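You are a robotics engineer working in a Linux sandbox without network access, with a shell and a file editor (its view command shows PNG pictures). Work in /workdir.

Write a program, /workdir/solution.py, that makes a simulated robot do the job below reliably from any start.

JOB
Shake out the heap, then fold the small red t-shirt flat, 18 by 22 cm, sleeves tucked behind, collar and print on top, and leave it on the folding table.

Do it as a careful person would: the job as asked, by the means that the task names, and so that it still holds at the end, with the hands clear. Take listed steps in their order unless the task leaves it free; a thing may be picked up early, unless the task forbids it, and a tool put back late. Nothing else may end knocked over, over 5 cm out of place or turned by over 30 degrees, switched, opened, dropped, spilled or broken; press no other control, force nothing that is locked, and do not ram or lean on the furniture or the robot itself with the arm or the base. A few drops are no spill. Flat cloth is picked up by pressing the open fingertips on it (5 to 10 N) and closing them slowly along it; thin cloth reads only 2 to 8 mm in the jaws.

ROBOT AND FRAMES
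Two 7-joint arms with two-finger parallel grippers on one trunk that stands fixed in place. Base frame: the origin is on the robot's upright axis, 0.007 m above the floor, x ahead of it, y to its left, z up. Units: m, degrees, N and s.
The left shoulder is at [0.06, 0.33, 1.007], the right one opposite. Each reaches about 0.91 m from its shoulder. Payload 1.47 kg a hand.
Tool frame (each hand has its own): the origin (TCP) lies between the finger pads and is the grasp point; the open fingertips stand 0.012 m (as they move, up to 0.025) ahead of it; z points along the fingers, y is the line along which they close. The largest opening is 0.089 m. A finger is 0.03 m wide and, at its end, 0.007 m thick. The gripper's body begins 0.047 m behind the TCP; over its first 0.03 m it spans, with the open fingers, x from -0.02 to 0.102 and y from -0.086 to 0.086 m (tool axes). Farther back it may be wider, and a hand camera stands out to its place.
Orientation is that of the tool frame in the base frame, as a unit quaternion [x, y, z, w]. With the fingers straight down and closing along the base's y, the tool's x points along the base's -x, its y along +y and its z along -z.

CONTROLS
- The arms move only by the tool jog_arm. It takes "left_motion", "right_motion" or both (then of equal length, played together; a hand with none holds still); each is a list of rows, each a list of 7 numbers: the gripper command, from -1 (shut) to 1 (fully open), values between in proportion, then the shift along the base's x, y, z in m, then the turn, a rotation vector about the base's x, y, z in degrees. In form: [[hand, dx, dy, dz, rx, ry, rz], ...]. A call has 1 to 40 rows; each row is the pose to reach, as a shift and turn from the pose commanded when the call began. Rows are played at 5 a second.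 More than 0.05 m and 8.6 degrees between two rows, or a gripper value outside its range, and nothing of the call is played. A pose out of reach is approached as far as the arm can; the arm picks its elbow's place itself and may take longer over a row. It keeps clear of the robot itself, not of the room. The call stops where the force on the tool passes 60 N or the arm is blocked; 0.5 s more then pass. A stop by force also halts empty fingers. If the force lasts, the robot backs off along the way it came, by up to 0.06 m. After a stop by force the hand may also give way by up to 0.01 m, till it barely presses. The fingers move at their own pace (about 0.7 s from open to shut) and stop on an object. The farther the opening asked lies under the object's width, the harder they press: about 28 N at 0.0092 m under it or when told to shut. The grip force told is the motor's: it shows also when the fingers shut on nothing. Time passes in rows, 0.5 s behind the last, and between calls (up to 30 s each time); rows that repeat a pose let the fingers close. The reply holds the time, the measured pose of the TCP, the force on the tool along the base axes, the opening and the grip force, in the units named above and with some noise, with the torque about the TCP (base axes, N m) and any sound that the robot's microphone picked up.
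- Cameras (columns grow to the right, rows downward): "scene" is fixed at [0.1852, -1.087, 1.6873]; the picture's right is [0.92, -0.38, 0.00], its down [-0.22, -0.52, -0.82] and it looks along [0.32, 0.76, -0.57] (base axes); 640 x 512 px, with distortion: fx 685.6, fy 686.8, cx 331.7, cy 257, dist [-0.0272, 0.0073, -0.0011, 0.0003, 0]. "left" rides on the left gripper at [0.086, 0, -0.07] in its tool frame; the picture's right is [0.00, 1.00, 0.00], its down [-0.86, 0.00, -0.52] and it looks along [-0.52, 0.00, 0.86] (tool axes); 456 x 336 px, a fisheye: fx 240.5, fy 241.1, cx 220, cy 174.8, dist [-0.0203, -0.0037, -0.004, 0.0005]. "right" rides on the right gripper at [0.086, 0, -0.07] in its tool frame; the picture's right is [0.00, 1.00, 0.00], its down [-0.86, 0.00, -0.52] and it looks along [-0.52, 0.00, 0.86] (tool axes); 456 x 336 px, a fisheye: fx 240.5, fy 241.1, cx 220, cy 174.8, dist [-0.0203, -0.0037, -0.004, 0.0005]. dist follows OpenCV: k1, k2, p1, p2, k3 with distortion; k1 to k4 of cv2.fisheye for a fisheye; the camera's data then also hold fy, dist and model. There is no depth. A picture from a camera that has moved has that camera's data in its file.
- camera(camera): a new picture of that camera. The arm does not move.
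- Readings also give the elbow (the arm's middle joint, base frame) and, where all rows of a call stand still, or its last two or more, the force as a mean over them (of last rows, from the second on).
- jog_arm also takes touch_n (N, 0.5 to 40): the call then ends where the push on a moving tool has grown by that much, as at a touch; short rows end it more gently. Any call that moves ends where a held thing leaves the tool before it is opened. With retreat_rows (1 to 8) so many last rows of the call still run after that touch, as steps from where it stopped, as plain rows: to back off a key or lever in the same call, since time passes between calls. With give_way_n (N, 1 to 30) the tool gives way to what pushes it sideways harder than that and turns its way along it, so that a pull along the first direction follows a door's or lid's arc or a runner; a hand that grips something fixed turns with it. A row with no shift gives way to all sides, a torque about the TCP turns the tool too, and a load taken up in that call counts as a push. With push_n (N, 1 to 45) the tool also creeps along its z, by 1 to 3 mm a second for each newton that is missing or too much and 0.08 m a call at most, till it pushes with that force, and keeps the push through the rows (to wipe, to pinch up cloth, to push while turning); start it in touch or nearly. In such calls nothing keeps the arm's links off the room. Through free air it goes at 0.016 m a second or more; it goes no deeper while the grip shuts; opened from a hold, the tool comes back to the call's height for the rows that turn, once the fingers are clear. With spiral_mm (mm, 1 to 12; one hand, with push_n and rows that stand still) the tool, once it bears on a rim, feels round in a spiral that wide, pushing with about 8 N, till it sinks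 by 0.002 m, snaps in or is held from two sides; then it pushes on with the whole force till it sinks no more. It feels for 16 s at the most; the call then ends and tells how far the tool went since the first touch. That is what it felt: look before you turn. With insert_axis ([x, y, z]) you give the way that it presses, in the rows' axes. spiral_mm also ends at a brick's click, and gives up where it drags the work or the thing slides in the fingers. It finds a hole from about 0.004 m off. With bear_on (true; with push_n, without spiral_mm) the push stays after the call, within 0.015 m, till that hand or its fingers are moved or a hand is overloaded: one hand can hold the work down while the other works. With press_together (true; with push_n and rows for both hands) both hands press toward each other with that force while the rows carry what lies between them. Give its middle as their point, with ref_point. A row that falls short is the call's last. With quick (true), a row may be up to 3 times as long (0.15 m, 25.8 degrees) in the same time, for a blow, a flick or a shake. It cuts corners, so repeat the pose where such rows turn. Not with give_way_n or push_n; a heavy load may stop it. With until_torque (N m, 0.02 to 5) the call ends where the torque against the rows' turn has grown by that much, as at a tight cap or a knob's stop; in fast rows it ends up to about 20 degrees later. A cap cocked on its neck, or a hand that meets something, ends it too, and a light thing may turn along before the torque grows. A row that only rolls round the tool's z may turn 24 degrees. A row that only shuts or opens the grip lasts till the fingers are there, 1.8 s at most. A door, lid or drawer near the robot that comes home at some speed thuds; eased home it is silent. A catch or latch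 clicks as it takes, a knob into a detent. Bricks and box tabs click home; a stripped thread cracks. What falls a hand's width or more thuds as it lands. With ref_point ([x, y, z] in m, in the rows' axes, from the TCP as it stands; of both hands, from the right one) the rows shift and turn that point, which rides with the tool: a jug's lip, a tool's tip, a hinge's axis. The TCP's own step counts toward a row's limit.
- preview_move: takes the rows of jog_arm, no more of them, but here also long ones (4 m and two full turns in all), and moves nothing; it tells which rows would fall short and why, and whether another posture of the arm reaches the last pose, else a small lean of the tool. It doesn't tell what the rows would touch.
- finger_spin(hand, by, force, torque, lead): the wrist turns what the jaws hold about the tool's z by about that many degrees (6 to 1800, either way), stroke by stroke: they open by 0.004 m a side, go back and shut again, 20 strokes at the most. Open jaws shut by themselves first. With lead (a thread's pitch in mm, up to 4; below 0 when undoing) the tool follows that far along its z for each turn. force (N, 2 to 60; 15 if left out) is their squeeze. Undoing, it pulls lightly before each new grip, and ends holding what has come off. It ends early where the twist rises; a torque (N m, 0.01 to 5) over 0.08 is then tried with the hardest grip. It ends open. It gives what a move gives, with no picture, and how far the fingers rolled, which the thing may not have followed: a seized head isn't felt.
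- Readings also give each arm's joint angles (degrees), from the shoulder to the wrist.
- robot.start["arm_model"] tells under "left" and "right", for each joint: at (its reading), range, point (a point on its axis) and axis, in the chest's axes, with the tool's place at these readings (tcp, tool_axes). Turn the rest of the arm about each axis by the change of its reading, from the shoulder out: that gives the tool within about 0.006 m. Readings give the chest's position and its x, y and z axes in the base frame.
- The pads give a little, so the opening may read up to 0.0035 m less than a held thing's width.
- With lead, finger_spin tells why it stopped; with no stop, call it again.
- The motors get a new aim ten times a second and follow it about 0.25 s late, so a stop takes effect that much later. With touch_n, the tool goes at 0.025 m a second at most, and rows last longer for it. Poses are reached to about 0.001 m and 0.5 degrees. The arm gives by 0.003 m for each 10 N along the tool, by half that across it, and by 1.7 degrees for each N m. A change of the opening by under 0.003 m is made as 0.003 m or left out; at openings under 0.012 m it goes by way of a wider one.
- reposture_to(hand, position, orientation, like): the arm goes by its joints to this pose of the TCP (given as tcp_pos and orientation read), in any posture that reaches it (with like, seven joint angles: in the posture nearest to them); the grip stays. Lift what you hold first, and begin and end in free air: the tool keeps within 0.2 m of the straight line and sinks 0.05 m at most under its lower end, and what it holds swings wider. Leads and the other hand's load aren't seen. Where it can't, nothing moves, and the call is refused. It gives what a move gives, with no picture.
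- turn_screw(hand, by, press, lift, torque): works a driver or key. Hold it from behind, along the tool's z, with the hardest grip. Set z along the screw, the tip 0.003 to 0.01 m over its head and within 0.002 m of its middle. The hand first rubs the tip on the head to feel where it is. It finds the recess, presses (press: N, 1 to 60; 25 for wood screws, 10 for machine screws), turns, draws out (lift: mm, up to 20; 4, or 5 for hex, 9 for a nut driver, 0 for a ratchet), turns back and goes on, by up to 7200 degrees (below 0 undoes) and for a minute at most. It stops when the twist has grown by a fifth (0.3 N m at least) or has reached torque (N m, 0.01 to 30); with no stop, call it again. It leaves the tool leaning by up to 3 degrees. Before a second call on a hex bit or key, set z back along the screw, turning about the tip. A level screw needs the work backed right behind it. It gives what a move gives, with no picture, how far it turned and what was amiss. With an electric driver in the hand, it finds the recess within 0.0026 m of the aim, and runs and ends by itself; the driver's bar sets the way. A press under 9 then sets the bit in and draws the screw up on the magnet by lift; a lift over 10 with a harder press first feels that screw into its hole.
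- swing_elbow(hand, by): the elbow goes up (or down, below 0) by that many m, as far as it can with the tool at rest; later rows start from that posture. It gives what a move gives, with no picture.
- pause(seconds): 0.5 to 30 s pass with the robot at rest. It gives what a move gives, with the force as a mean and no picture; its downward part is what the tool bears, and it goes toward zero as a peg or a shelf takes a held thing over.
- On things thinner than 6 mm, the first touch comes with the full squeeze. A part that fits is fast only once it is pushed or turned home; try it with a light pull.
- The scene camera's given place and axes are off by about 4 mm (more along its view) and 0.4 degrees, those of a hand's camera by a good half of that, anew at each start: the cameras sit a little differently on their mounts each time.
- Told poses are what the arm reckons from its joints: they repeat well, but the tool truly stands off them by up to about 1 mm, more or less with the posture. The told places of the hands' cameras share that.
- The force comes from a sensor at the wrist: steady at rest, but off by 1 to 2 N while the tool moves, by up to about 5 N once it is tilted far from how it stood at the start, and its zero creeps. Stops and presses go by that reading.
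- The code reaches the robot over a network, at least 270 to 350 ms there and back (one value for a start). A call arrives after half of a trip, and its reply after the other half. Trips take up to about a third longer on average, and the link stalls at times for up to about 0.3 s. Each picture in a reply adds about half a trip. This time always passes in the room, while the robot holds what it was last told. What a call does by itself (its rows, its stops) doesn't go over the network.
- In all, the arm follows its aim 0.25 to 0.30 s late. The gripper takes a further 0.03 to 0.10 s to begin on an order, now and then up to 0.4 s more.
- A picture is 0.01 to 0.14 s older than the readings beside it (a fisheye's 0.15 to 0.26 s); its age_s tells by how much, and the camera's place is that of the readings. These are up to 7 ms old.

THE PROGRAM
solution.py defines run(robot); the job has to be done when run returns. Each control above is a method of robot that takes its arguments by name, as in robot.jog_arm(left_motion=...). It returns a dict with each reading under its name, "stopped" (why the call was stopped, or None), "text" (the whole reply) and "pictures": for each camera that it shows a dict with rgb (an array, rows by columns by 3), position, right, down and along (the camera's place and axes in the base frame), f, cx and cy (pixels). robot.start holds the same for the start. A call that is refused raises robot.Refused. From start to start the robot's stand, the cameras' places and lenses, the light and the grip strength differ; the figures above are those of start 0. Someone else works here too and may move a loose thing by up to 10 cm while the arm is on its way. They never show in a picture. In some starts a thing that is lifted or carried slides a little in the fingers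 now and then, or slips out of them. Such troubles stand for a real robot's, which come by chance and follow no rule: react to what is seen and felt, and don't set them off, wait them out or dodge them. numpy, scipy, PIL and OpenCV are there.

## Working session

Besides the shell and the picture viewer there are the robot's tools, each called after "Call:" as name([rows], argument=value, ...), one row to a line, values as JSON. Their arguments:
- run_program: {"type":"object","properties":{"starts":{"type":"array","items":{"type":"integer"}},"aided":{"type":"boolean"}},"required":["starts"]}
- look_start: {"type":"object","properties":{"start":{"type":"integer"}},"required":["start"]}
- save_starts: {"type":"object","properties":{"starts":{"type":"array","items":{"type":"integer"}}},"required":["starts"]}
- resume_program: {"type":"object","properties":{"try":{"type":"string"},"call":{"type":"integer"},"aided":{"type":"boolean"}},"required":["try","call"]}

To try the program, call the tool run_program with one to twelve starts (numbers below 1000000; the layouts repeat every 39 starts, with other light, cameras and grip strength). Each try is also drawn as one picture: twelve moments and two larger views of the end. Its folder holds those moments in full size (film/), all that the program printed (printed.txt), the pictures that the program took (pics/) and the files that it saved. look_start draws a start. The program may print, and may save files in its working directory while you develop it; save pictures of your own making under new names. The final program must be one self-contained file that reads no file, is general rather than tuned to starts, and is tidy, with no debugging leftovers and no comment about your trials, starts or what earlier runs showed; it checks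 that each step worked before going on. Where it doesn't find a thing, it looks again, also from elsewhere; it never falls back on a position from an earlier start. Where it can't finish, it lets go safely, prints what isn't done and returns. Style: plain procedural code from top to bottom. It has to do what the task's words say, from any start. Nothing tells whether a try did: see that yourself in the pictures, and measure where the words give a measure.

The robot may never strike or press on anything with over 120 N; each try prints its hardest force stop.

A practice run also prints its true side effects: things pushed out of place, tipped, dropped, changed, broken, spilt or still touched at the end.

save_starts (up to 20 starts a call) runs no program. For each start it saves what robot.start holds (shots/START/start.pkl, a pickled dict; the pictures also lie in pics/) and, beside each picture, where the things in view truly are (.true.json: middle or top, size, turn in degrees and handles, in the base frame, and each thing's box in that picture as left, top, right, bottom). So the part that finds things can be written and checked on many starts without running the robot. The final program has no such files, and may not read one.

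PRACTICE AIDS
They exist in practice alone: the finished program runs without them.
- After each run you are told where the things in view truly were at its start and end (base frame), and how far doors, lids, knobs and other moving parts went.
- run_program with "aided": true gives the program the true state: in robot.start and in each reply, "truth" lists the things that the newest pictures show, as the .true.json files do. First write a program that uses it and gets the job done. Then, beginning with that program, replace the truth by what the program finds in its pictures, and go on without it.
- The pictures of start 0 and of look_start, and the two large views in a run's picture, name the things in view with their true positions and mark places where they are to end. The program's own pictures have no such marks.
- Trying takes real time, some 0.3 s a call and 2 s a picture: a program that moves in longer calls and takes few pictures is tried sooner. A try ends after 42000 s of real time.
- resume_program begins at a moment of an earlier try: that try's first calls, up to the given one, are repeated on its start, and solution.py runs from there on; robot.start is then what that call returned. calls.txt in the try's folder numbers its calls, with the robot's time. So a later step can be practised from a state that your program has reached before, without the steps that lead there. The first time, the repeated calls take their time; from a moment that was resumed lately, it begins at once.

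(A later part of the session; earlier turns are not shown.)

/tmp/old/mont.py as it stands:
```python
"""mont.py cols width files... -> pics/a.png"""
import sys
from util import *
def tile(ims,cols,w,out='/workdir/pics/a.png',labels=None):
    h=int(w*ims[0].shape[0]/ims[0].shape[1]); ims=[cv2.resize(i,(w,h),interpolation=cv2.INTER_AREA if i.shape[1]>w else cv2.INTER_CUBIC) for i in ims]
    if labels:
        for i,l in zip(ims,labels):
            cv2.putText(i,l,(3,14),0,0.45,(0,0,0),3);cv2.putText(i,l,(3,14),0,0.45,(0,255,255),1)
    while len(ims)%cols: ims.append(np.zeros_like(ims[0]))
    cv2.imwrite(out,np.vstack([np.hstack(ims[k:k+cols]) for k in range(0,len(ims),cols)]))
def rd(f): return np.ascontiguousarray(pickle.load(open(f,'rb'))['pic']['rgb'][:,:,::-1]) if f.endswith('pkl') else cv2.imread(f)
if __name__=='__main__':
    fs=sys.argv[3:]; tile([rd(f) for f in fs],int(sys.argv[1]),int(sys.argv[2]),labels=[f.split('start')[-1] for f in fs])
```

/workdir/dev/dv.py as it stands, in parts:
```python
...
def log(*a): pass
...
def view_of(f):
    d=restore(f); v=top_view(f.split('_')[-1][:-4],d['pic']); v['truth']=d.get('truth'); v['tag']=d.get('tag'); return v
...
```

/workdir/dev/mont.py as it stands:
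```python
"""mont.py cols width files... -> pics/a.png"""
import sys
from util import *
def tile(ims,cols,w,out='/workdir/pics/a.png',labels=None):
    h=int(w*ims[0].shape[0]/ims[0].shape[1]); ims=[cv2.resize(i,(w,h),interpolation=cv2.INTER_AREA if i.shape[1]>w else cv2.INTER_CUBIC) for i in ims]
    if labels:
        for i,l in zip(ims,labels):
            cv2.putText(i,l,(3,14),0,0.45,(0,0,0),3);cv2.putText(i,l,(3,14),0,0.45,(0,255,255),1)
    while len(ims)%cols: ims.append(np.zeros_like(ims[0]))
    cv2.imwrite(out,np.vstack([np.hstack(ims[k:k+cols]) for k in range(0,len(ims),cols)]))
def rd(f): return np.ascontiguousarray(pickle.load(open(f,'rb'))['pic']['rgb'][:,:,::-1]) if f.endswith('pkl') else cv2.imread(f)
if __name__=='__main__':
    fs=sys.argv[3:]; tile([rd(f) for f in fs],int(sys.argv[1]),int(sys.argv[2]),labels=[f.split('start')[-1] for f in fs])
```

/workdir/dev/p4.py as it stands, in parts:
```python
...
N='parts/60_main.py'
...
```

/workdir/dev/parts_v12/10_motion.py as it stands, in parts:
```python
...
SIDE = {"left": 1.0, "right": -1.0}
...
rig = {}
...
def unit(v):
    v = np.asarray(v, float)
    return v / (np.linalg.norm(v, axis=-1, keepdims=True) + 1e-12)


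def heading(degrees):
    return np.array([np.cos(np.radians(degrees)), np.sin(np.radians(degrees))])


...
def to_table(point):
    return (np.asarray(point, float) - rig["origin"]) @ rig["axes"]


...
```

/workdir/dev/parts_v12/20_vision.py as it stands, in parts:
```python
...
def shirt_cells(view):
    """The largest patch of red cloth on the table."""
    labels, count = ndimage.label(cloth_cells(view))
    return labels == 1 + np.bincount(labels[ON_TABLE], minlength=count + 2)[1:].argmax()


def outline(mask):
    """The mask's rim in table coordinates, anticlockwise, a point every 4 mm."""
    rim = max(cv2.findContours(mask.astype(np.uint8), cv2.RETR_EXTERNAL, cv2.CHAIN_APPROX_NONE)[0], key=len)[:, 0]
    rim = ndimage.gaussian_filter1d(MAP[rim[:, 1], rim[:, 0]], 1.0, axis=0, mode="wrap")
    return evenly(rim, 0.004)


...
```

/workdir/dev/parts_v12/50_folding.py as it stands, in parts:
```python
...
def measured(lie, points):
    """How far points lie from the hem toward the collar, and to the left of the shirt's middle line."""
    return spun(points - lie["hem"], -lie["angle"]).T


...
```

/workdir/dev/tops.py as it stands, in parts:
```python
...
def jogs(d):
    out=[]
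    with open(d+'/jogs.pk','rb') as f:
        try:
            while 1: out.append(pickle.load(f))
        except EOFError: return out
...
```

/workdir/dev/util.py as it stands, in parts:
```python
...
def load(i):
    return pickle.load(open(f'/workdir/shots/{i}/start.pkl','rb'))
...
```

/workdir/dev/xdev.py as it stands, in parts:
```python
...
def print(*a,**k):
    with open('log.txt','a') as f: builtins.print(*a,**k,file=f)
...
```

View /workdir/pics/b.png

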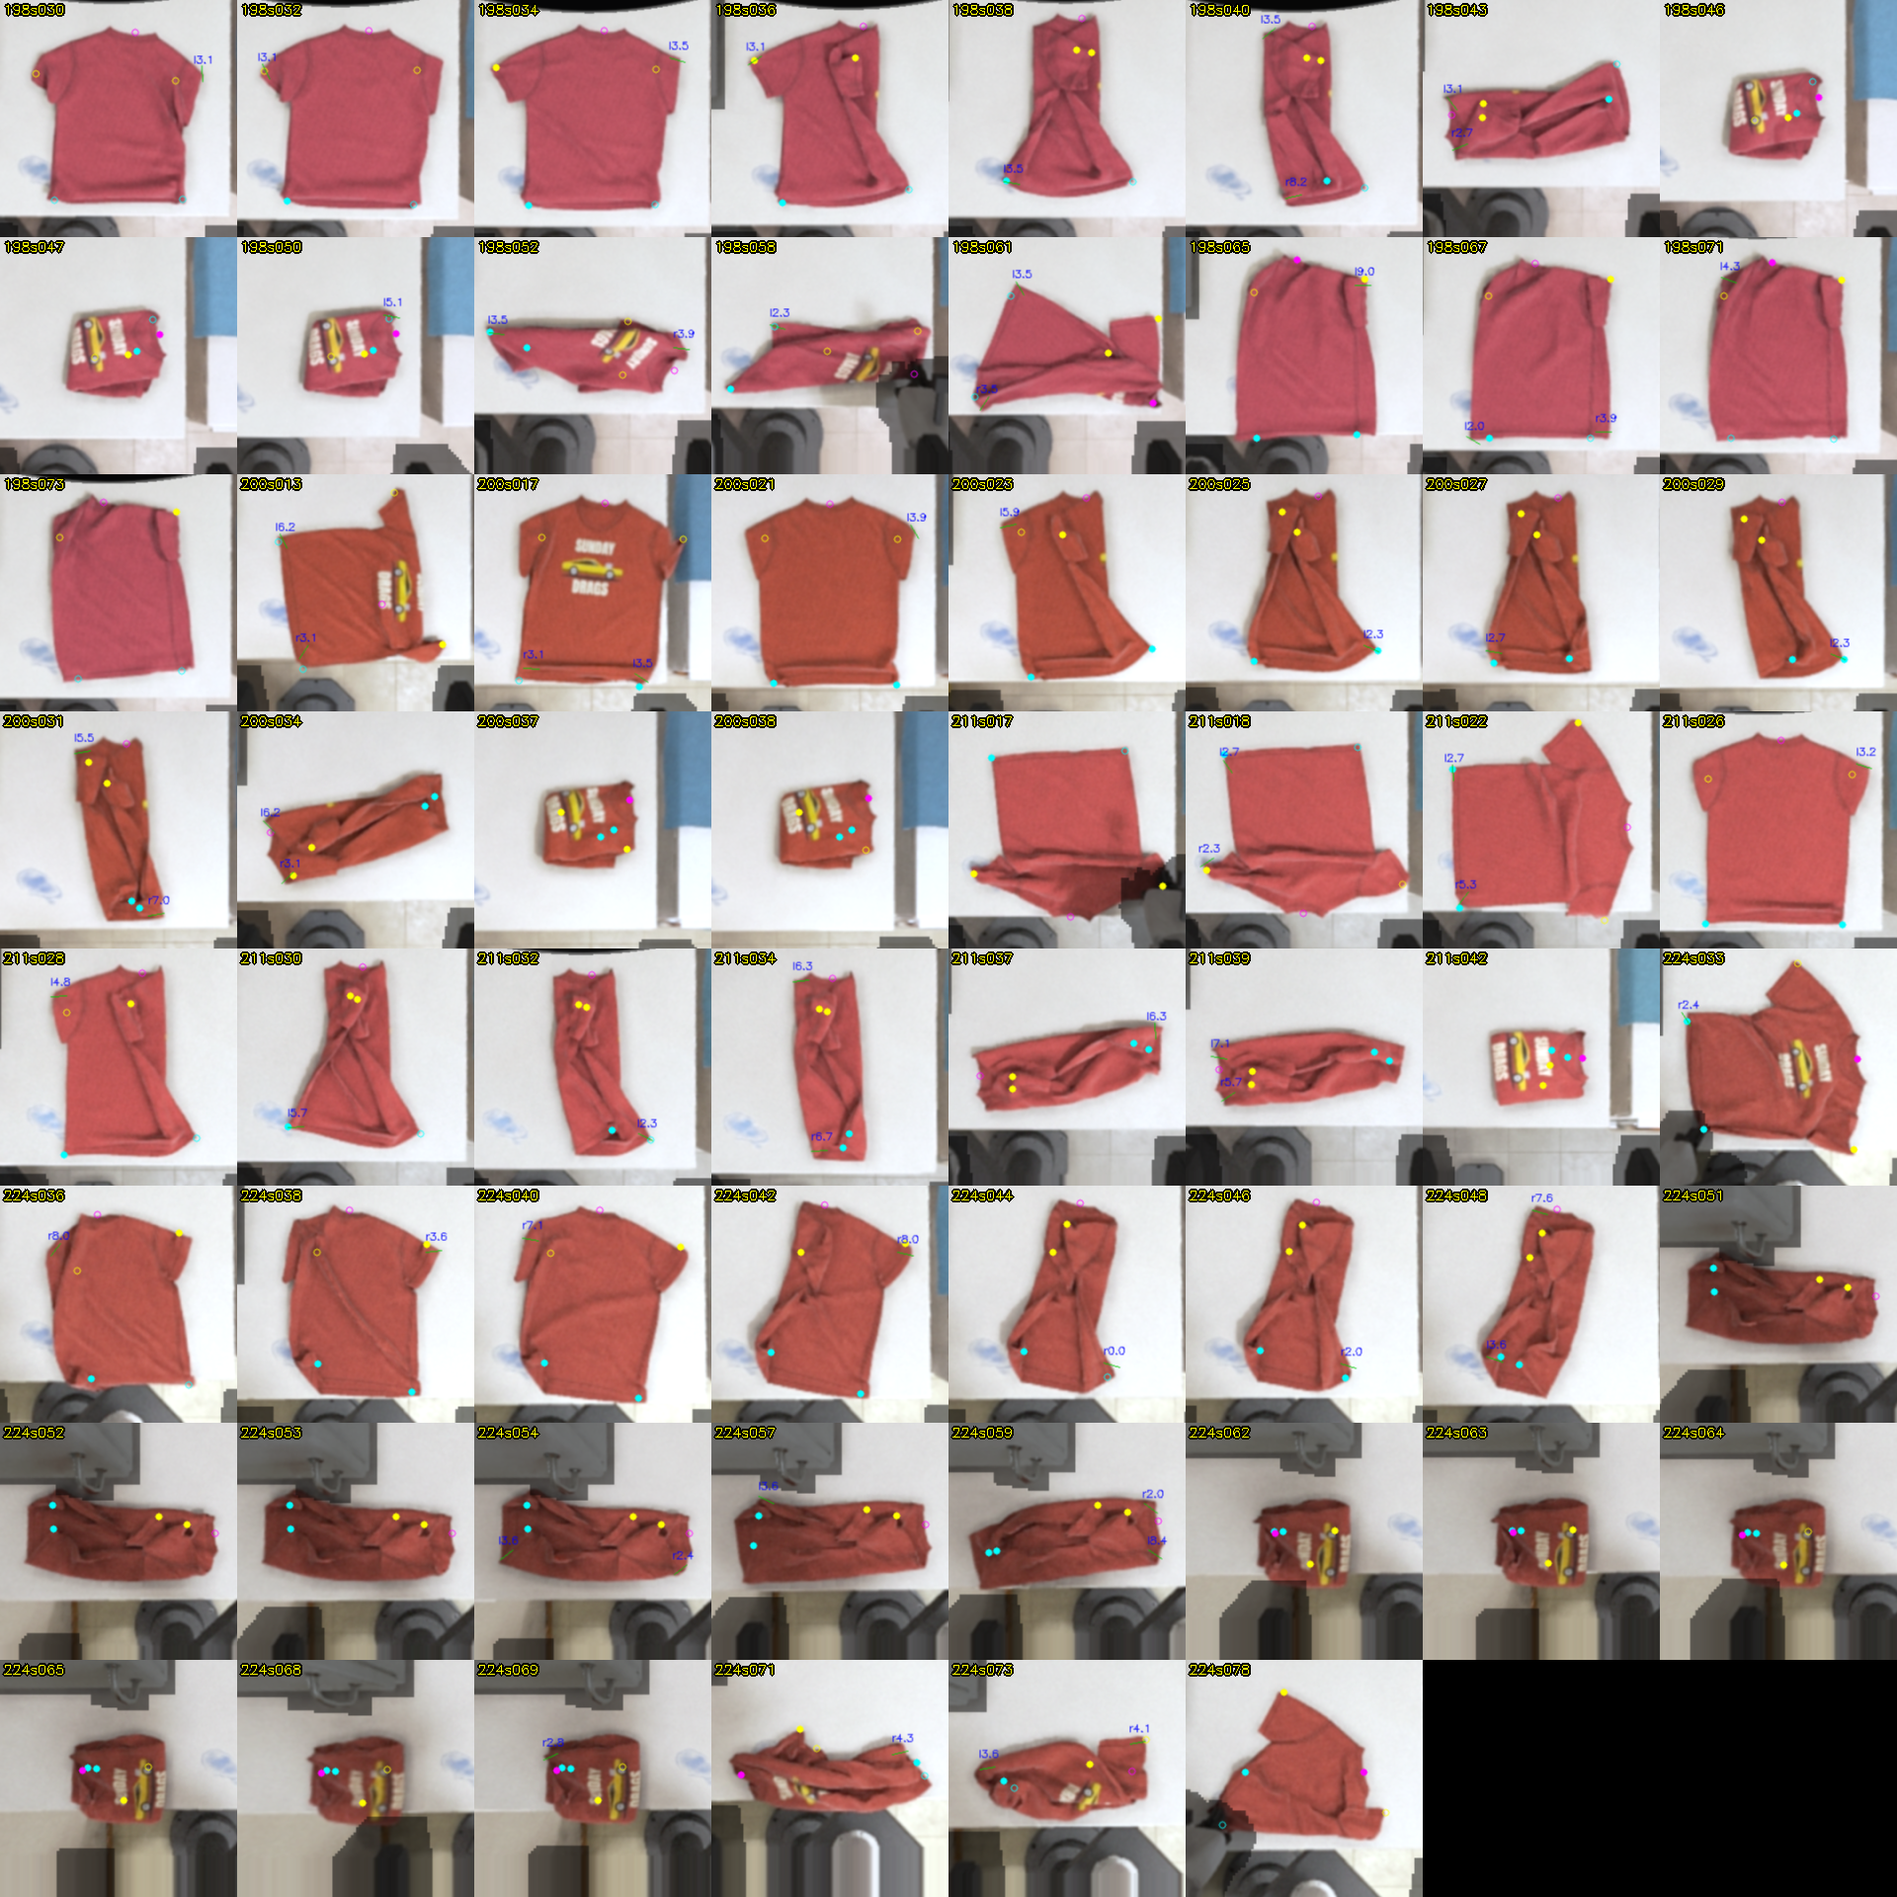

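View /workdir/pics/a.png

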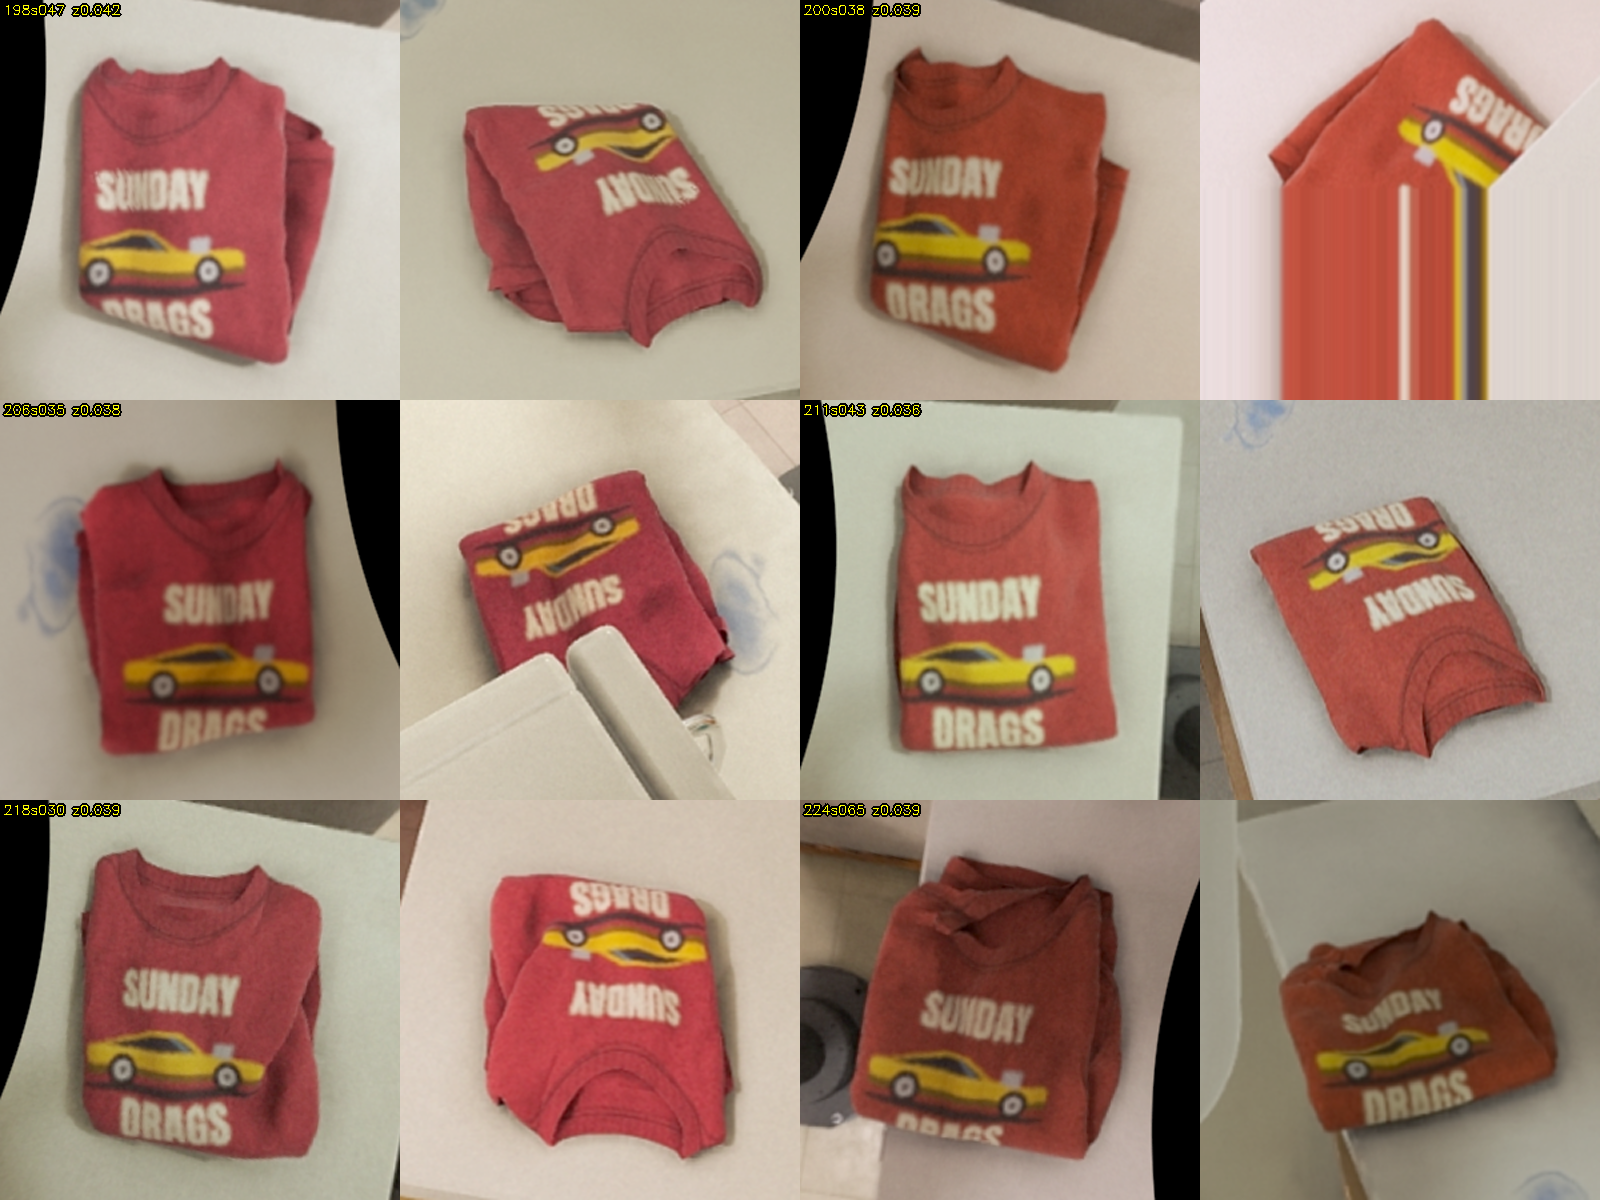

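```bash
cd /workdir/dev; head -3 t7*.py t8*.py t9[01].py fres.py | grep -E '==>|"""' | paste -s | cut -c1-1500; cat fres.py; grep -E "^==|edges|carry.*True|tracked|strip|pinch|let_go|shift" ../runs/031_start211/log.txt | sed -n '/s026/,/s037/p' | cut -c1-200
```

```text
==> t7.py <==	==> t70.py <==	"""numbers of the half fold in the strip's axes"""	==> t71.py <==	"""FF feasibility: far corner at (x,y), near corner 0.3 aside"""	==> t72.py <==	"""packet features"""	==> t73.py <==	"""hem throws: how far out each sleeve lands, against the clearance of the swing from the arms"""	==> t74.py <==	"""close-ups of the pinches for the half fold"""	==> t75.py <==	==> t76.py <==	==> t77.py <==	==> t8.py <==	==> t80.py <==	==> t81.py <==	==> t82.py <==	==> t83.py <==	"""rounds in which the first option failed"""	==> t84.py <==	"""views after hem throws"""	==> t85.py <==	==> t86.py <==	==> t87.py <==	==> t88.py <==	==> t89.py <==	==> t90.py <==	==> t91.py <==	==> fres.py <==	"""dry run from a saved reading: fres.py start pkl"""
"""dry run from a saved reading: fres.py start pkl"""
from fake import *
f=Fake(int(sys.argv[1])); r=pickle.load(open(sys.argv[2],'rb'))['r']; r={k:v for k,v in r.items() if k.startswith(('left_','right_'))}; f.r.update(r); f.start.update(r)
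os.chdir('/tmp/fake')
sp=importlib.util.spec_from_file_location('sol','/workdir/solution.py');m=importlib.util.module_from_spec(sp);sp.loader.exec_module(m); m.run(f)
== s026 231s 0.93 0.025
   edges (0.182 -0.185) ([-0.005, -0.217] [0.005, 0.225] [-0.004, -0.171] [0.004, 0.159])
   tracked 0.796 {hem:[-0.175, -0.101] angle:-1.548 size:1.017}
   edges (0.183 -0.185) ([-0.006, -0.218] [0.006, 0.224] [-0.005, -0.17] [0.004, 0.159])
   carry {left:([0.169, -0.302] [0.006, 0.224] 0.005)} (45 25) True
   shift [0.0, 0.002] 0.018
246s/3085 pinch l[0.171, -0.3, 0.03]w3.2
254s/3195 let_go l[0.177, -0.031, 0.164]w27.9
== s028 256s 0.69 0.034
   tracked 0.703 {hem:[-0.168, -0.102] angle:2.937 size:0.987}
   edges (0.158 -0.087) ([0.009, -0.173] [0.009, -0.182] [-0.006, 0.117])
   carry {left:([0.182, 0.069] [0.009, -0.173] 0.005)} (45 25) True
   shift [0.0, 0.0] 0.009
273s/3345 pinch l[0.183, 0.068, 0.028]w4.8
279s/3497 let_go l[0.193, -0.157, 0.162]w27.9
== s030 282s 0.5 0.054
   tracked 0.483 {hem:[-0.162, -0.093] angle:3.155 size:0.983}
   edges (0.049 -0.089) ([0.011, -0.192] [-0.005, 0.098])
   carry {left:([-0.107, 0.049] [0.011, -0.192] 0.005)} (45 25) True
   shift [-0.004, -0.004] 0.010
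296s/3636 pinch l[-0.11, 0.044, 0.03]w5.7
302s/3733 let_go l[-0.097, -0.2, 0.165]w28.3
== s032 304s 0.43 0.051
   tracked 0.552 {hem:[-0.16, -0.14] angle:4.478 size:1.007}
   edges (0.090 -0.049) ([-0.007, 0.094])
   carry {left:([-0.122, -0.227] [-0.007, 0.094] 0.005)} (45 25) True
   shift [-0.002, -0.002] 0.013
314s/3812 pinch l[-0.123, -0.229, 0.026]w2.3
320s/3901 let_go l[-0.136, -0.081, 0.158]w28.3
== s034 322s 0.4 0.05
   tracked 0.548 {hem:[-0.163, -0.136] angle:3.749 size:1.011}
   edges (0.091 -0.052) ()
   strip 0.153 0.429 {hem:[-0.159, -0.12] size:1.000 angle:4.928}
   carry {left:([0.23, -0.035] None None) right:([-0.148, -0.077] None None)} ((0.800 1) (0.800 0) (0.400 1) (0.200 0)) True
   shift [0.002, 0.002] 0.005
   shift [-0.004, 0.0] 0.009
342s/4100 pinch l[0.232, -0.036, 0.03]w6.3 r[-0.151, -0.079, 0.029]w6.7
350s/4320 let_go l[-0.162, 0.108, 0.153]w27.5 r[-0.096, -0.258, 0.153]w28.3
== s037 352s 0.41 0.05
```

```bash
cd /workdir/dev; cat > t98.py <<'E'
"""sleeve folds: what was done and where the crease came"""
from tops import *
def stand(n):
    n%=39
    return 'C' if n in(7,20,29) else 'D' if n in(2,11,17) else 'B' if n in(3,5,6,10,13,16,18,22,23,24,27,31,32,33,36) else 'A'
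R=[]
for d in sorted(sum([glob.glob(f'../runs/{p}_start*') for p in sys.argv[1:]],[])):
    n=int(d.split('start')[-1]); L=open(d+'/log.txt').read().split('\n')
    try: J=jogs(d)
    except Exception: continue
    for i,l in enumerate(L):
        if not(l.strip().startswith('carry') and l.endswith('True') and l.count(':(')==1 and 'None None' not in l): continue
        b=[x.split() for x in L[:i] if x.startswith('==')][-1]; a=[x.split() for x in L[i:] if x.startswith('==')]
        if not a: continue
        a=a[0]; m=re.search(r'hem:(\[.*?\]) angle:(\S+) size:([\d.]+)',[x for x in L[:i] if 'tracked' in x][-1]); lie=dict(hem=np.array(eval(m[1])),angle=float(m[2]),size=float(m[3]))
        h=l.split('{')[1].split(':')[0]
        f0,f1=[glob.glob(f'{d}/{x[1]}_*')[0] for x in(b,a)]
        v0=view_of(f0); t0=rig['now']['t']; r0=outline(shirt_cells(v0)); v1=view_of(f1); t1=rig['now']['t']; r1=outline(shirt_cells(v1))
        K=[k for k,(_,kw,e) in enumerate(J) if t0<e['t']<t1 and 'push_n' in kw]
        if not K or J[K[-1]][2][h+'_gripper_width']<0.001: continue
        k=K[-1]
        def st(b): return to_table(b[h+'_tcp_pos']),rig['axes'].T@Rotation.from_quat(b[h+'_orientation']).as_matrix(),b[h+'_gripper_width']*1000
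        def path(k): return to_table(J[k][0][h+'_tcp_pos'])+np.array(J[k][1][h+'_motion'])[:,1:4]@rig['axes']
        R.append(dict(d=d,n=n,stand=stand(n),h=h,lie=lie,f0=f0,f1=f1,r0=r0,r1=r1,T0=v0['truth'],T1=v1['truth'],s0=st(J[k][2]),s1=st(J[k+1][2]),path=path(k+1),out=path(k+2)))
pickle.dump(R,open('folds.pk','wb')); print(len(R))
E
python3 t98.py 025 026 027 028 029 030 031
cat > t99.py <<'E'
from dv import *
R=pickle.load(open('folds.pk','rb')); rows=[]
for r in R:
    lie=r['lie']; p0,M0,w0=r['s0']; p1,M1,w1=r['s1']; t0=p0+0.02*M0[:,2]; t1=p1+0.02*M1[:,2]
    al,as_=measured(lie,t0[:2])
    if al<0.2 or r['T0']['lies_open']<0.58: continue
    side=np.sign(as_); out=heading(lie['angle']+90*side); up=heading(lie['angle'])
    n0,n1=r['T0']['neck'][:2],r['T1']['neck'][:2]
    A=(r['r1']-n1)@up; S=(r['r1']-n1)@out
    cr=[S[abs(A+x)<0.008].max() for x in(0.03,0.08,0.13,0.18)]
    flap=(t0[:2]-n0)@out; trav=-(t1-t0)[:2]@out; lean=np.degrees(np.arcsin(M1[:2,2]@out)); lean0=np.degrees(np.arcsin(M0[:2,2]@out))
    tip=r['T0']['own_corners'][2:]; tip=tip[np.argmax(tip[:,:2]@out)]; tucked=np.linalg.norm(tip[:2]-t0[:2])
    rows.append((r['stand'],r['T0']['lies_open']<0.8,side,f"{r['d'][9:11]}.{r['n']:<3d} {r['stand']} {'2nd' if r['T0']['lies_open']<0.8 else '1st'} {r['h'][0]} s{side:+.0f} al{1000*al:.0f} pin{1000*flap:.0f} tr{1000*trav:.0f} end{1000*(flap-trav):4.0f} mid{1000*(flap-trav/2):3.0f} z{1000*t1[2]:.0f} ap{1000*r['path'][:,2].max():3.0f} ln{lean0:3.0f}>{lean:3.0f} w{w0:.1f} tk{1000*tucked:2.0f} | nk{1000*(n1-n0)@out:3.0f} cr "+' '.join(f'{1000*c:3.0f}' for c in cr)))
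for x in sorted(rows): print(x[-1])
E
python3 t99.py
```

```text
148
28.35  A 1st r s-1 al328 pin183 tr200 end -17 mid 83 z29 ap100 ln -1> 25 w3.5 tk40 | nk -1 cr  50  54  56  58
28.37  A 1st r s-1 al345 pin191 tr206 end -15 mid 88 z30 ap102 ln -1> 19 w8.0 tk17 | nk -8 cr  80  82  85  89
29.43  A 1st r s-1 al320 pin195 tr221 end -25 mid 85 z29 ap106 ln -0> 43 w3.6 tk36 | nk 11 cr  71  72  70  72
29.48  A 1st r s-1 al333 pin189 tr226 end -37 mid 76 z27 ap106 ln -1> 20 w7.6 tk14 | nk  5 cr  61  64  68  67
30.132 A 1st r s-1 al320 pin183 tr229 end -46 mid 68 z29 ap106 ln -0> 13 w4.1 tk39 | nk -5 cr  44  48  51  53
30.151 A 1st r s-1 al348 pin199 tr232 end -33 mid 83 z29 ap108 ln  0> 42 w2.3 tk 5 | nk  0 cr  86  86  84  83
28.34  A 1st r s+1 al318 pin242 tr248 end  -6 mid118 z31 ap114 ln 15> 41 w2.7 tk 4 | nk  8 cr  93  96  99 101
28.34  A 1st r s+1 al342 pin195 tr202 end  -7 mid 94 z30 ap103 ln 14> 41 w2.4 tk36 | nk  2 cr  87  89  91  92
28.35  A 1st r s+1 al245 pin155 tr152 end   2 mid 79 z24 ap 85 ln -0> 45 w2.7 tk86 | nk  5 cr  80  82  82  80
28.37  A 1st r s+1 al317 pin253 tr246 end   7 mid130 z29 ap109 ln 34> 42 w1.6 tk 6 | nk  0 cr 105 110 110 115
29.53  A 1st r s+1 al340 pin189 tr195 end  -6 mid 91 z29 ap 98 ln 29> 42 w2.4 tk36 | nk-21 cr  93 100 107 109
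30.117 A 1st r s+1 al302 pin235 tr271 end -36 mid100 z31 ap120 ln 21> 43 w3.3 tk 4 | nk  6 cr  62  65  68  72
30.125 A 1st r s+1 al348 pin174 tr209 end -36 mid 69 z32 ap105 ln  7> 39 w3.3 tk53 | nk  6 cr  65  66  68  72
30.151 A 1st r s+1 al304 pin217 tr251 end -34 mid 91 z29 ap111 ln 44> 44 w2.6 tk 7 | nk  0 cr  68  71  73  76
28.34  A 2nd r s-1 al315 pin229 tr254 end -25 mid102 z28 ap114 ln -0> 43 w2.7 tk13 | nk  9 cr  80  84  85  85
28.34  A 2nd r s-1 al316 pin238 tr246 end  -8 mid115 z29 ap112 ln -0> 42 w2.7 tk12 | nk 15 cr  87  88  90  94
28.35  A 2nd r s-1 al295 pin231 tr242 end -11 mid110 z26 ap109 ln  0> 41 w3.5 tk16 | nk 11 cr  94  93  90  91
28.37  A 2nd r s-1 al288 pin223 tr267 end -43 mid 90 z30 ap117 ln  0> 43 w2.8 tk 8 | nk  5 cr  85  86  85  84
29.53  A 2nd r s-1 al351 pin159 tr178 end -19 mid 70 z27 ap 94 ln -0> 36 w6.8 tk12 | nk -7 cr  70  67  63  63
30.117 A 2nd r s-1 al303 pin233 tr255 end -22 mid105 z28 ap111 ln -0> 38 w8.4 tk17 | nk 10 cr  86  87  84  84
30.125 A 2nd r s-1 al352 pin199 tr216 end -17 mid 91 z29 ap104 ln -0> 41 w4.1 tk18 | nk 11 cr  75  75  74  78
30.151 A 2nd r s-1 al304 pin230 tr256 end -25 mid102 z29 ap114 ln  0> 42 w2.6 tk 8 | nk  8 cr  93  94  92  94
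28.35  A 2nd r s+1 al316 pin241 tr209 end  32 mid136 z25 ap103 ln 26> 24 w6.6 tk 9 | nk  5 cr  91  94  96  99
28.37  A 2nd r s+1 al310 pin237 tr229 end   8 mid123 z24 ap108 ln 30> 24 w3.2 tk 8 | nk  2 cr  77  79  81  85
29.43  A 2nd r s+1 al304 pin259 tr248 end  11 mid135 z30 ap110 ln 50> 45 w2.1 tk12 | nk  0 cr 101 104 107 112
29.48  A 2nd r s+1 al310 pin249 tr241 end   8 mid129 z25 ap111 ln 26> 25 w2.8 tk 8 | nk  8 cr  91  92  95  94
30.132 A 2nd r s+1 al324 pin243 tr238 end   6 mid124 z27 ap110 ln 36> 26 w2.7 tk10 | nk  6 cr  76  81  84  87
30.151 A 2nd r s+1 al324 pin240 tr285 end -45 mid 97 z31 ap123 ln 14> 41 w3.3 tk 1 | nk  6 cr  75  77  79  79
28.33  B 1st l s-1 al322 pin181 tr198 end -18 mid 81 z27 ap101 ln 21> 24 w3.5 tk28 | nk  1 cr  54  50  51  60
28.36  B 1st l s-1 al322 pin233 tr263 end -29 mid102 z29 ap117 ln  4> 24 w2.9 tk 5 | nk 11 cr  77  79  81  83
28.42  B 1st l s-1 al340 pin172 tr173 end  -1 mid 86 z29 ap 92 ln -0> 43 w5.6 tk47 | nk  8 cr  65  67  66  67
28.44  B 1st l s-1 al336 pin226 tr228 end  -2 mid112 z27 ap105 ln 58> 45 w3.6 tk18 | nk  0 cr  48  50  50  51
28.44  B 1st l s-1 al342 pin167 tr162 end   5 mid 86 z24 ap 88 ln 36> 44 w2.9 tk50 | nk -3 cr  38  44  52  57
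29.45  B 1st l s-1 al325 pin210 tr233 end -23 mid 94 z28 ap111 ln  8> 22 w2.9 tk20 | nk  8 cr  71  74  73  75
29.55  B 1st l s-1 al334 pin174 tr178 end  -4 mid 85 z29 ap 96 ln  8> 23 w3.6 tk40 | nk  4 cr  58  60  61  65
30.122 B 1st l s-1 al339 pin198 tr227 end -29 mid 84 z27 ap107 ln 28> 25 w3.1 tk24 | nk  2 cr  56  60  62  65
30.122 B 1st l s-1 al342 pin204 tr236 end -32 mid 86 z26 ap109 ln 36> 25 w2.3 tk13 | nk  0 cr  68  67  65  66
30.127 B 1st l s-1 al314 pin168 tr188 end -20 mid 74 z27 ap 98 ln 21> 24 w3.3 tk43 | nk -3 cr  50  58  61  65
30.148 B 1st l s-1 al344 pin203 tr236 end -32 mid 85 z26 ap106 ln  0> 37 w6.4 tk26 | nk  3 cr  73  70  65  65
31.198 B 1st l s-1 al350 pin171 tr203 end -32 mid 69 z30 ap102 ln  4> 43 w3.5 tk53 | nk 12 cr  38  40  41  40
31.200 B 1st l s-1 al345 pin192 tr217 end -25 mid 83 z29 ap104 ln 36> 44 w3.9 tk42 | nk -0 cr  35  38  40  43
31.205 B 1st l s-1 al323 pin199 tr237 end -38 mid 81 z28 ap109 ln 36> 43 w3.6 tk23 | nk-37 cr  50  60  66  72
31.211 B 1st l s-1 al361 pin191 tr224 end -33 mid 79 z30 ap108 ln  8> 23 w3.2 tk34 | nk  9 cr  48  54  57  59
31.218 B 1st l s-1 al361 pin204 tr226 end -22 mid 91 z27 ap108 ln 15> 24 w4.1 tk29 | nk  9 cr  57  59  60  61
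31.218 B 1st l s-1 al362 pin190 tr207 end -17 mid 86 z28 ap104 ln  8> 22 w3.2 tk45 | nk  9 cr  55  56  61  62
28.33  B 1st l s+1 al268 pin180 tr210 end -30 mid 75 z33 ap104 ln  5> 36 w6.1 tk70 | nk  0 cr  74  72  68  73
28.36  B 1st l s+1 al336 pin171 tr162 end   9 mid 90 z31 ap 92 ln  7> 44 w2.0 tk 7 | nk  2 cr 102 105 104 103
30.141 B 1st l s+1 al338 pin216 tr253 end -37 mid 89 z30 ap113 ln  0> 43 w2.4 tk 8 | nk -2 cr  96  94  89  92
31.205 B 1st l s+1 al357 pin169 tr186 end -16 mid 76 z27 ap 96 ln -0> 30 w3.2 tk55 | nk  7 cr  67  66  64  71
28.33  B 2nd l s-1 al289 pin238 tr234 end   5 mid122 z31 ap109 ln  1> 44 w3.2 tk13 | nk -1 cr  98 101 104 112
29.52  B 2nd l s-1 al360 pin104 tr102 end   2 mid 53 z24 ap 73 ln 11> 44 w5.7 tk19 | nk-19 cr  38  67  92 112
30.141 B 2nd l s-1 al324 pin225 tr281 end -56 mid 85 z27 ap118 ln -0> 41 w8.0 tk 9 | nk  8 cr  72  73  71  73
31.205 B 2nd l s-1 al339 pin218 tr219 end  -1 mid108 z32 ap107 ln 15> 41 w4.0 tk24 | nk  6 cr  84  85  85  88
28.33  B 2nd l s+1 al352 pin215 tr153 end  62 mid139 z21 ap 84 ln -0> 29 w8.0 tk22 | nk  0 cr 141 141 139 153
28.36  B 2nd l s+1 al335 pin216 tr217 end  -2 mid107 z33 ap106 ln  3> 44 w3.5 tk 5 | nk -1 cr 102 113 125 137
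28.42  B 2nd l s+1 al339 pin172 tr121 end  51 mid111 z21 ap 76 ln -0> 40 w6.4 tk44 | nk  9 cr  98 100 100 113
28.44  B 2nd l s+1 al331 pin225 tr186 end  39 mid132 z27 ap 95 ln -1> 29 w2.9 tk 4 | nk -2 cr 134 134 137 142
28.44  B 2nd l s+1 al347 pin175 tr104 end  71 mid123 z19 ap 69 ln -1> 21 w7.3 tk37 | nk-23 cr 114 127 147 156
29.45  B 2nd l s+1 al318 pin220 tr220 end  -0 mid110 z24 ap102 ln -1> 24 w4.8 tk13 | nk  2 cr 114 116 118 117
29.52  B 2nd l s+1 al342 pin155 tr121 end  34 mid 94 z23 ap 78 ln -0> 39 w6.5 tk38 | nk-23 cr  87  95 108 123
29.55  B 2nd l s+1 al311 pin189 tr163 end  26 mid107 z22 ap 87 ln -0> 30 w7.9 tk10 | nk -8 cr 119 126 131 131
30.122 B 2nd l s+1 al362 pin180 tr172 end   9 mid 94 z27 ap 91 ln -1> 22 w6.5 tk48 | nk  5 cr  84  85  84 112
30.122 B 2nd l s+1 al365 pin207 tr221 end -14 mid 96 z34 ap107 ln 14> 26 w3.1 tk31 | nk  7 cr  74  72  67  71
30.127 B 2nd l s+1 al315 pin234 tr255 end -22 mid106 z24 ap110 ln -0> 14 w7.8 tk10 | nk  4 cr 105 106 105 102
30.148 B 2nd l s+1 al331 pin232 tr253 end -21 mid105 z31 ap114 ln -0> 38 w6.4 tk 0 | nk  6 cr 103 105 102 114
31.198 B 2nd l s+1 al334 pin250 tr231 end  20 mid135 z35 ap109 ln 19> 39 w3.1 tk 0 | nk 12 cr 111 113 115 117
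31.200 B 2nd l s+1 al370 pin188 tr122 end  66 mid127 z23 ap 77 ln -1> 26 w5.9 tk33 | nk -9 cr 120 131 143 161
31.205 B 2nd l s+1 al318 pin240 tr230 end  10 mid125 z35 ap109 ln 14> 28 w3.6 tk 5 | nk 12 cr  99  99  97  98
31.211 B 2nd l s+1 al364 pin193 tr174 end  18 mid106 z27 ap 92 ln -1> 33 w4.8 tk40 | nk 13 cr  87  87  88 101
31.218 B 2nd l s+1 al359 pin207 tr197 end  10 mid109 z35 ap102 ln 10> 35 w8.4 tk 5 | nk  1 cr 104 107 108 113
31.218 B 2nd l s+1 al369 pin178 tr156 end  22 mid100 z24 ap 88 ln -0> 31 w7.3 tk32 | nk  2 cr  96  95  99 113
31.224 C 1st r s+1 al339 pin149 tr166 end -17 mid 66 z27 ap 89 ln -0> 45 w7.1 tk56 | nk -3 cr  57  59  61  70
31.224 C 2nd r s-1 al353 pin204 tr201 end   4 mid104 z27 ap 99 ln -0> 45 w8.0 tk24 | nk  7 cr  92  99  99  99
29.95  D 1st r s-1 al319 pin143 tr135 end   8 mid 76 z22 ap 80 ln  0> 44 w5.9 tk49 | nk  1 cr  64  67  68  70
29.89  D 1st r s+1 al355 pin165 tr187 end -23 mid 71 z27 ap 94 ln  0> 45 w3.6 tk22 | nk  5 cr  61  63  64  68
30.128 D 1st r s+1 al352 pin177 tr220 end -43 mid 67 z28 ap104 ln -0> 42 w7.6 tk15 | nk  3 cr  65  64  61  60
31.206 D 1st r s+1 al312 pin241 tr260 end -19 mid111 z29 ap114 ln 50> 44 w2.9 tk10 | nk  4 cr  64  68  71  76
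28.50  D 2nd r s-1 al300 pin214 tr277 end -63 mid 75 z26 ap116 ln -0> 33 w2.4 tk15 | nk -1 cr  78  78  75  76
29.89  D 2nd r s-1 al311 pin242 tr242 end   0 mid121 z27 ap108 ln  1> 45 w2.4 tk12 | nk 14 cr 104 108 107 109
30.128 D 2nd r s-1 al316 pin244 tr262 end -18 mid113 z29 ap115 ln -0> 43 w2.3 tk 8 | nk 12 cr 101 103 101 101
31.206 D 2nd r s-1 al334 pin220 tr234 end -14 mid103 z27 ap106 ln -0> 34 w3.3 tk14 | nk  0 cr  98  96  94  96
28.50  D 2nd r s+1 al347 pin130 tr99 end  31 mid 81 z20 ap 72 ln  0> 43 w7.7 tk16 | nk  4 cr  85  87  88  94
29.95  D 2nd r s+1 al318 pin233 tr229 end   4 mid119 z29 ap107 ln  0> 43 w2.9 tk 9 | nk  1 cr 111 115 119 125
```

```bash
cd /workdir/dev; cat > t100.py <<'E'
from dv import *
R=pickle.load(open('folds.pk','rb')); X=[];Y=[];N=[]
for r in R:
    lie=r['lie']; p0,M0,w0=r['s0']; p1,M1,w1=r['s1']
    ahead=max(0.0, 0.0225*np.linalg.norm(M0[:2,2])+0.015*M0[2,2]); c=p0[:2]+ahead*unit(M0[:2,2])
    al,as_=measured(lie,c)
    if al<0.2 or r['T0']['lies_open']<0.58: continue
    side=np.sign(as_); out=heading(lie['angle']+90*side); up=heading(lie['angle'])
    n0,n1=r['T0']['neck'][:2],r['T1']['neck'][:2]
    A=(r['r1']-n1)@up; S=(r['r1']-n1)@out
    cr=np.mean([S[abs(A+x)<0.008].max() for x in(0.04,0.08,0.12)])
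    trav=-((p1+0.02*M1[:,2])-(p0+0.02*M0[:,2]))[:2]@out
    o=r['out']; stroke=-(o[min(3,len(o)-1)]-p1)[:2]@out
    X.append(dict(pin=(c-n0)@out,tr=trav,l0=M0[:2,2]@out,l1=M1[:2,2]@out,ask=abs(M0[:2,1]@up),w=w0/10,first=float(r['T0']['lies_open']>0.8),stroke=stroke,al=al,tilt=1+M0[2,2],cam=M0[:2,0]@out,B=float(r['h']=='left'),side=side,toward=heading(0)@heading(0)*0+(side*SIDE[r['h']]),nk=(n1-n0)@out,neckoff=side*measured(lie,n0)[1]))
    Y.append(cr); N.append(f"{r['d'][9:11]}.{r['n']}{r['stand']}")
Y=np.array(Y); col=lambda k:np.array([x[k] for x in X])
def fit(keys,y=Y,show=True):
    A=np.column_stack([np.ones(len(Y))]+[col(k) for k in keys]); b=np.linalg.lstsq(A,y,rcond=None)[0]; e=y-A@b; H=np.diag(A@np.linalg.pinv(A)); loo=np.sqrt(np.mean((e/(1-H))**2))
    if show: print(f'loo {1000*loo:.1f}',f'{b[0]:.4f}',*[f'{k} {v:.4f}' for k,v in zip(keys,b[1:])])
    return loo,e
if __name__=='__main__':
    print(len(Y),'first: mean',Y[col('first')>0].mean().round(3),Y[col('first')>0].std().round(3),'second',Y[col('first')==0].mean().round(3),Y[col('first')==0].std().round(3))
    for f in(1,0): print('neck off lie',f,col('neckoff')[col('first')==f].mean().round(4),col('neckoff')[col('first')==f].std().round(4),'nk',col('nk')[col('first')==f].mean().round(4))
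    keys=['pin','tr']; fit(keys)
    for _ in range(6):
        k=min((k for k in X[0] if k not in keys+['nk','neckoff']),key=lambda k:fit(keys+[k],show=False)[0]); keys.append(k); fit(keys)
E
python3 t100.py
```

```text
83 first: mean 0.068 0.017 second 0.097 0.018
neck off lie 1 0.0034 0.0067 nk 0.0015
neck off lie 0 -0.0196 0.0193 nk 0.003
loo 13.1 0.0177 pin 0.9622 tr -0.6058
loo 11.7 0.0187 pin 0.9419 tr -0.5640 ask -0.0180
loo 11.0 0.0215 pin 0.8435 tr -0.4833 ask -0.0187 side 0.0048
loo 10.8 0.0235 pin 0.7957 tr -0.4548 ask -0.0139 side 0.0051 toward 0.0032
loo 10.8 0.0539 pin 0.7872 tr -0.4679 ask -0.0141 side 0.0050 toward 0.0033 al -0.0794
loo 10.8 0.0485 pin 0.8045 tr -0.4691 ask -0.0068 side 0.0053 toward 0.0025 al -0.0723 l0 -0.0152
loo 10.8 0.0490 pin 0.7751 tr -0.4499 ask -0.0067 side 0.0053 toward 0.0037 al -0.0702 l0 -0.0231 cam 0.0100
```

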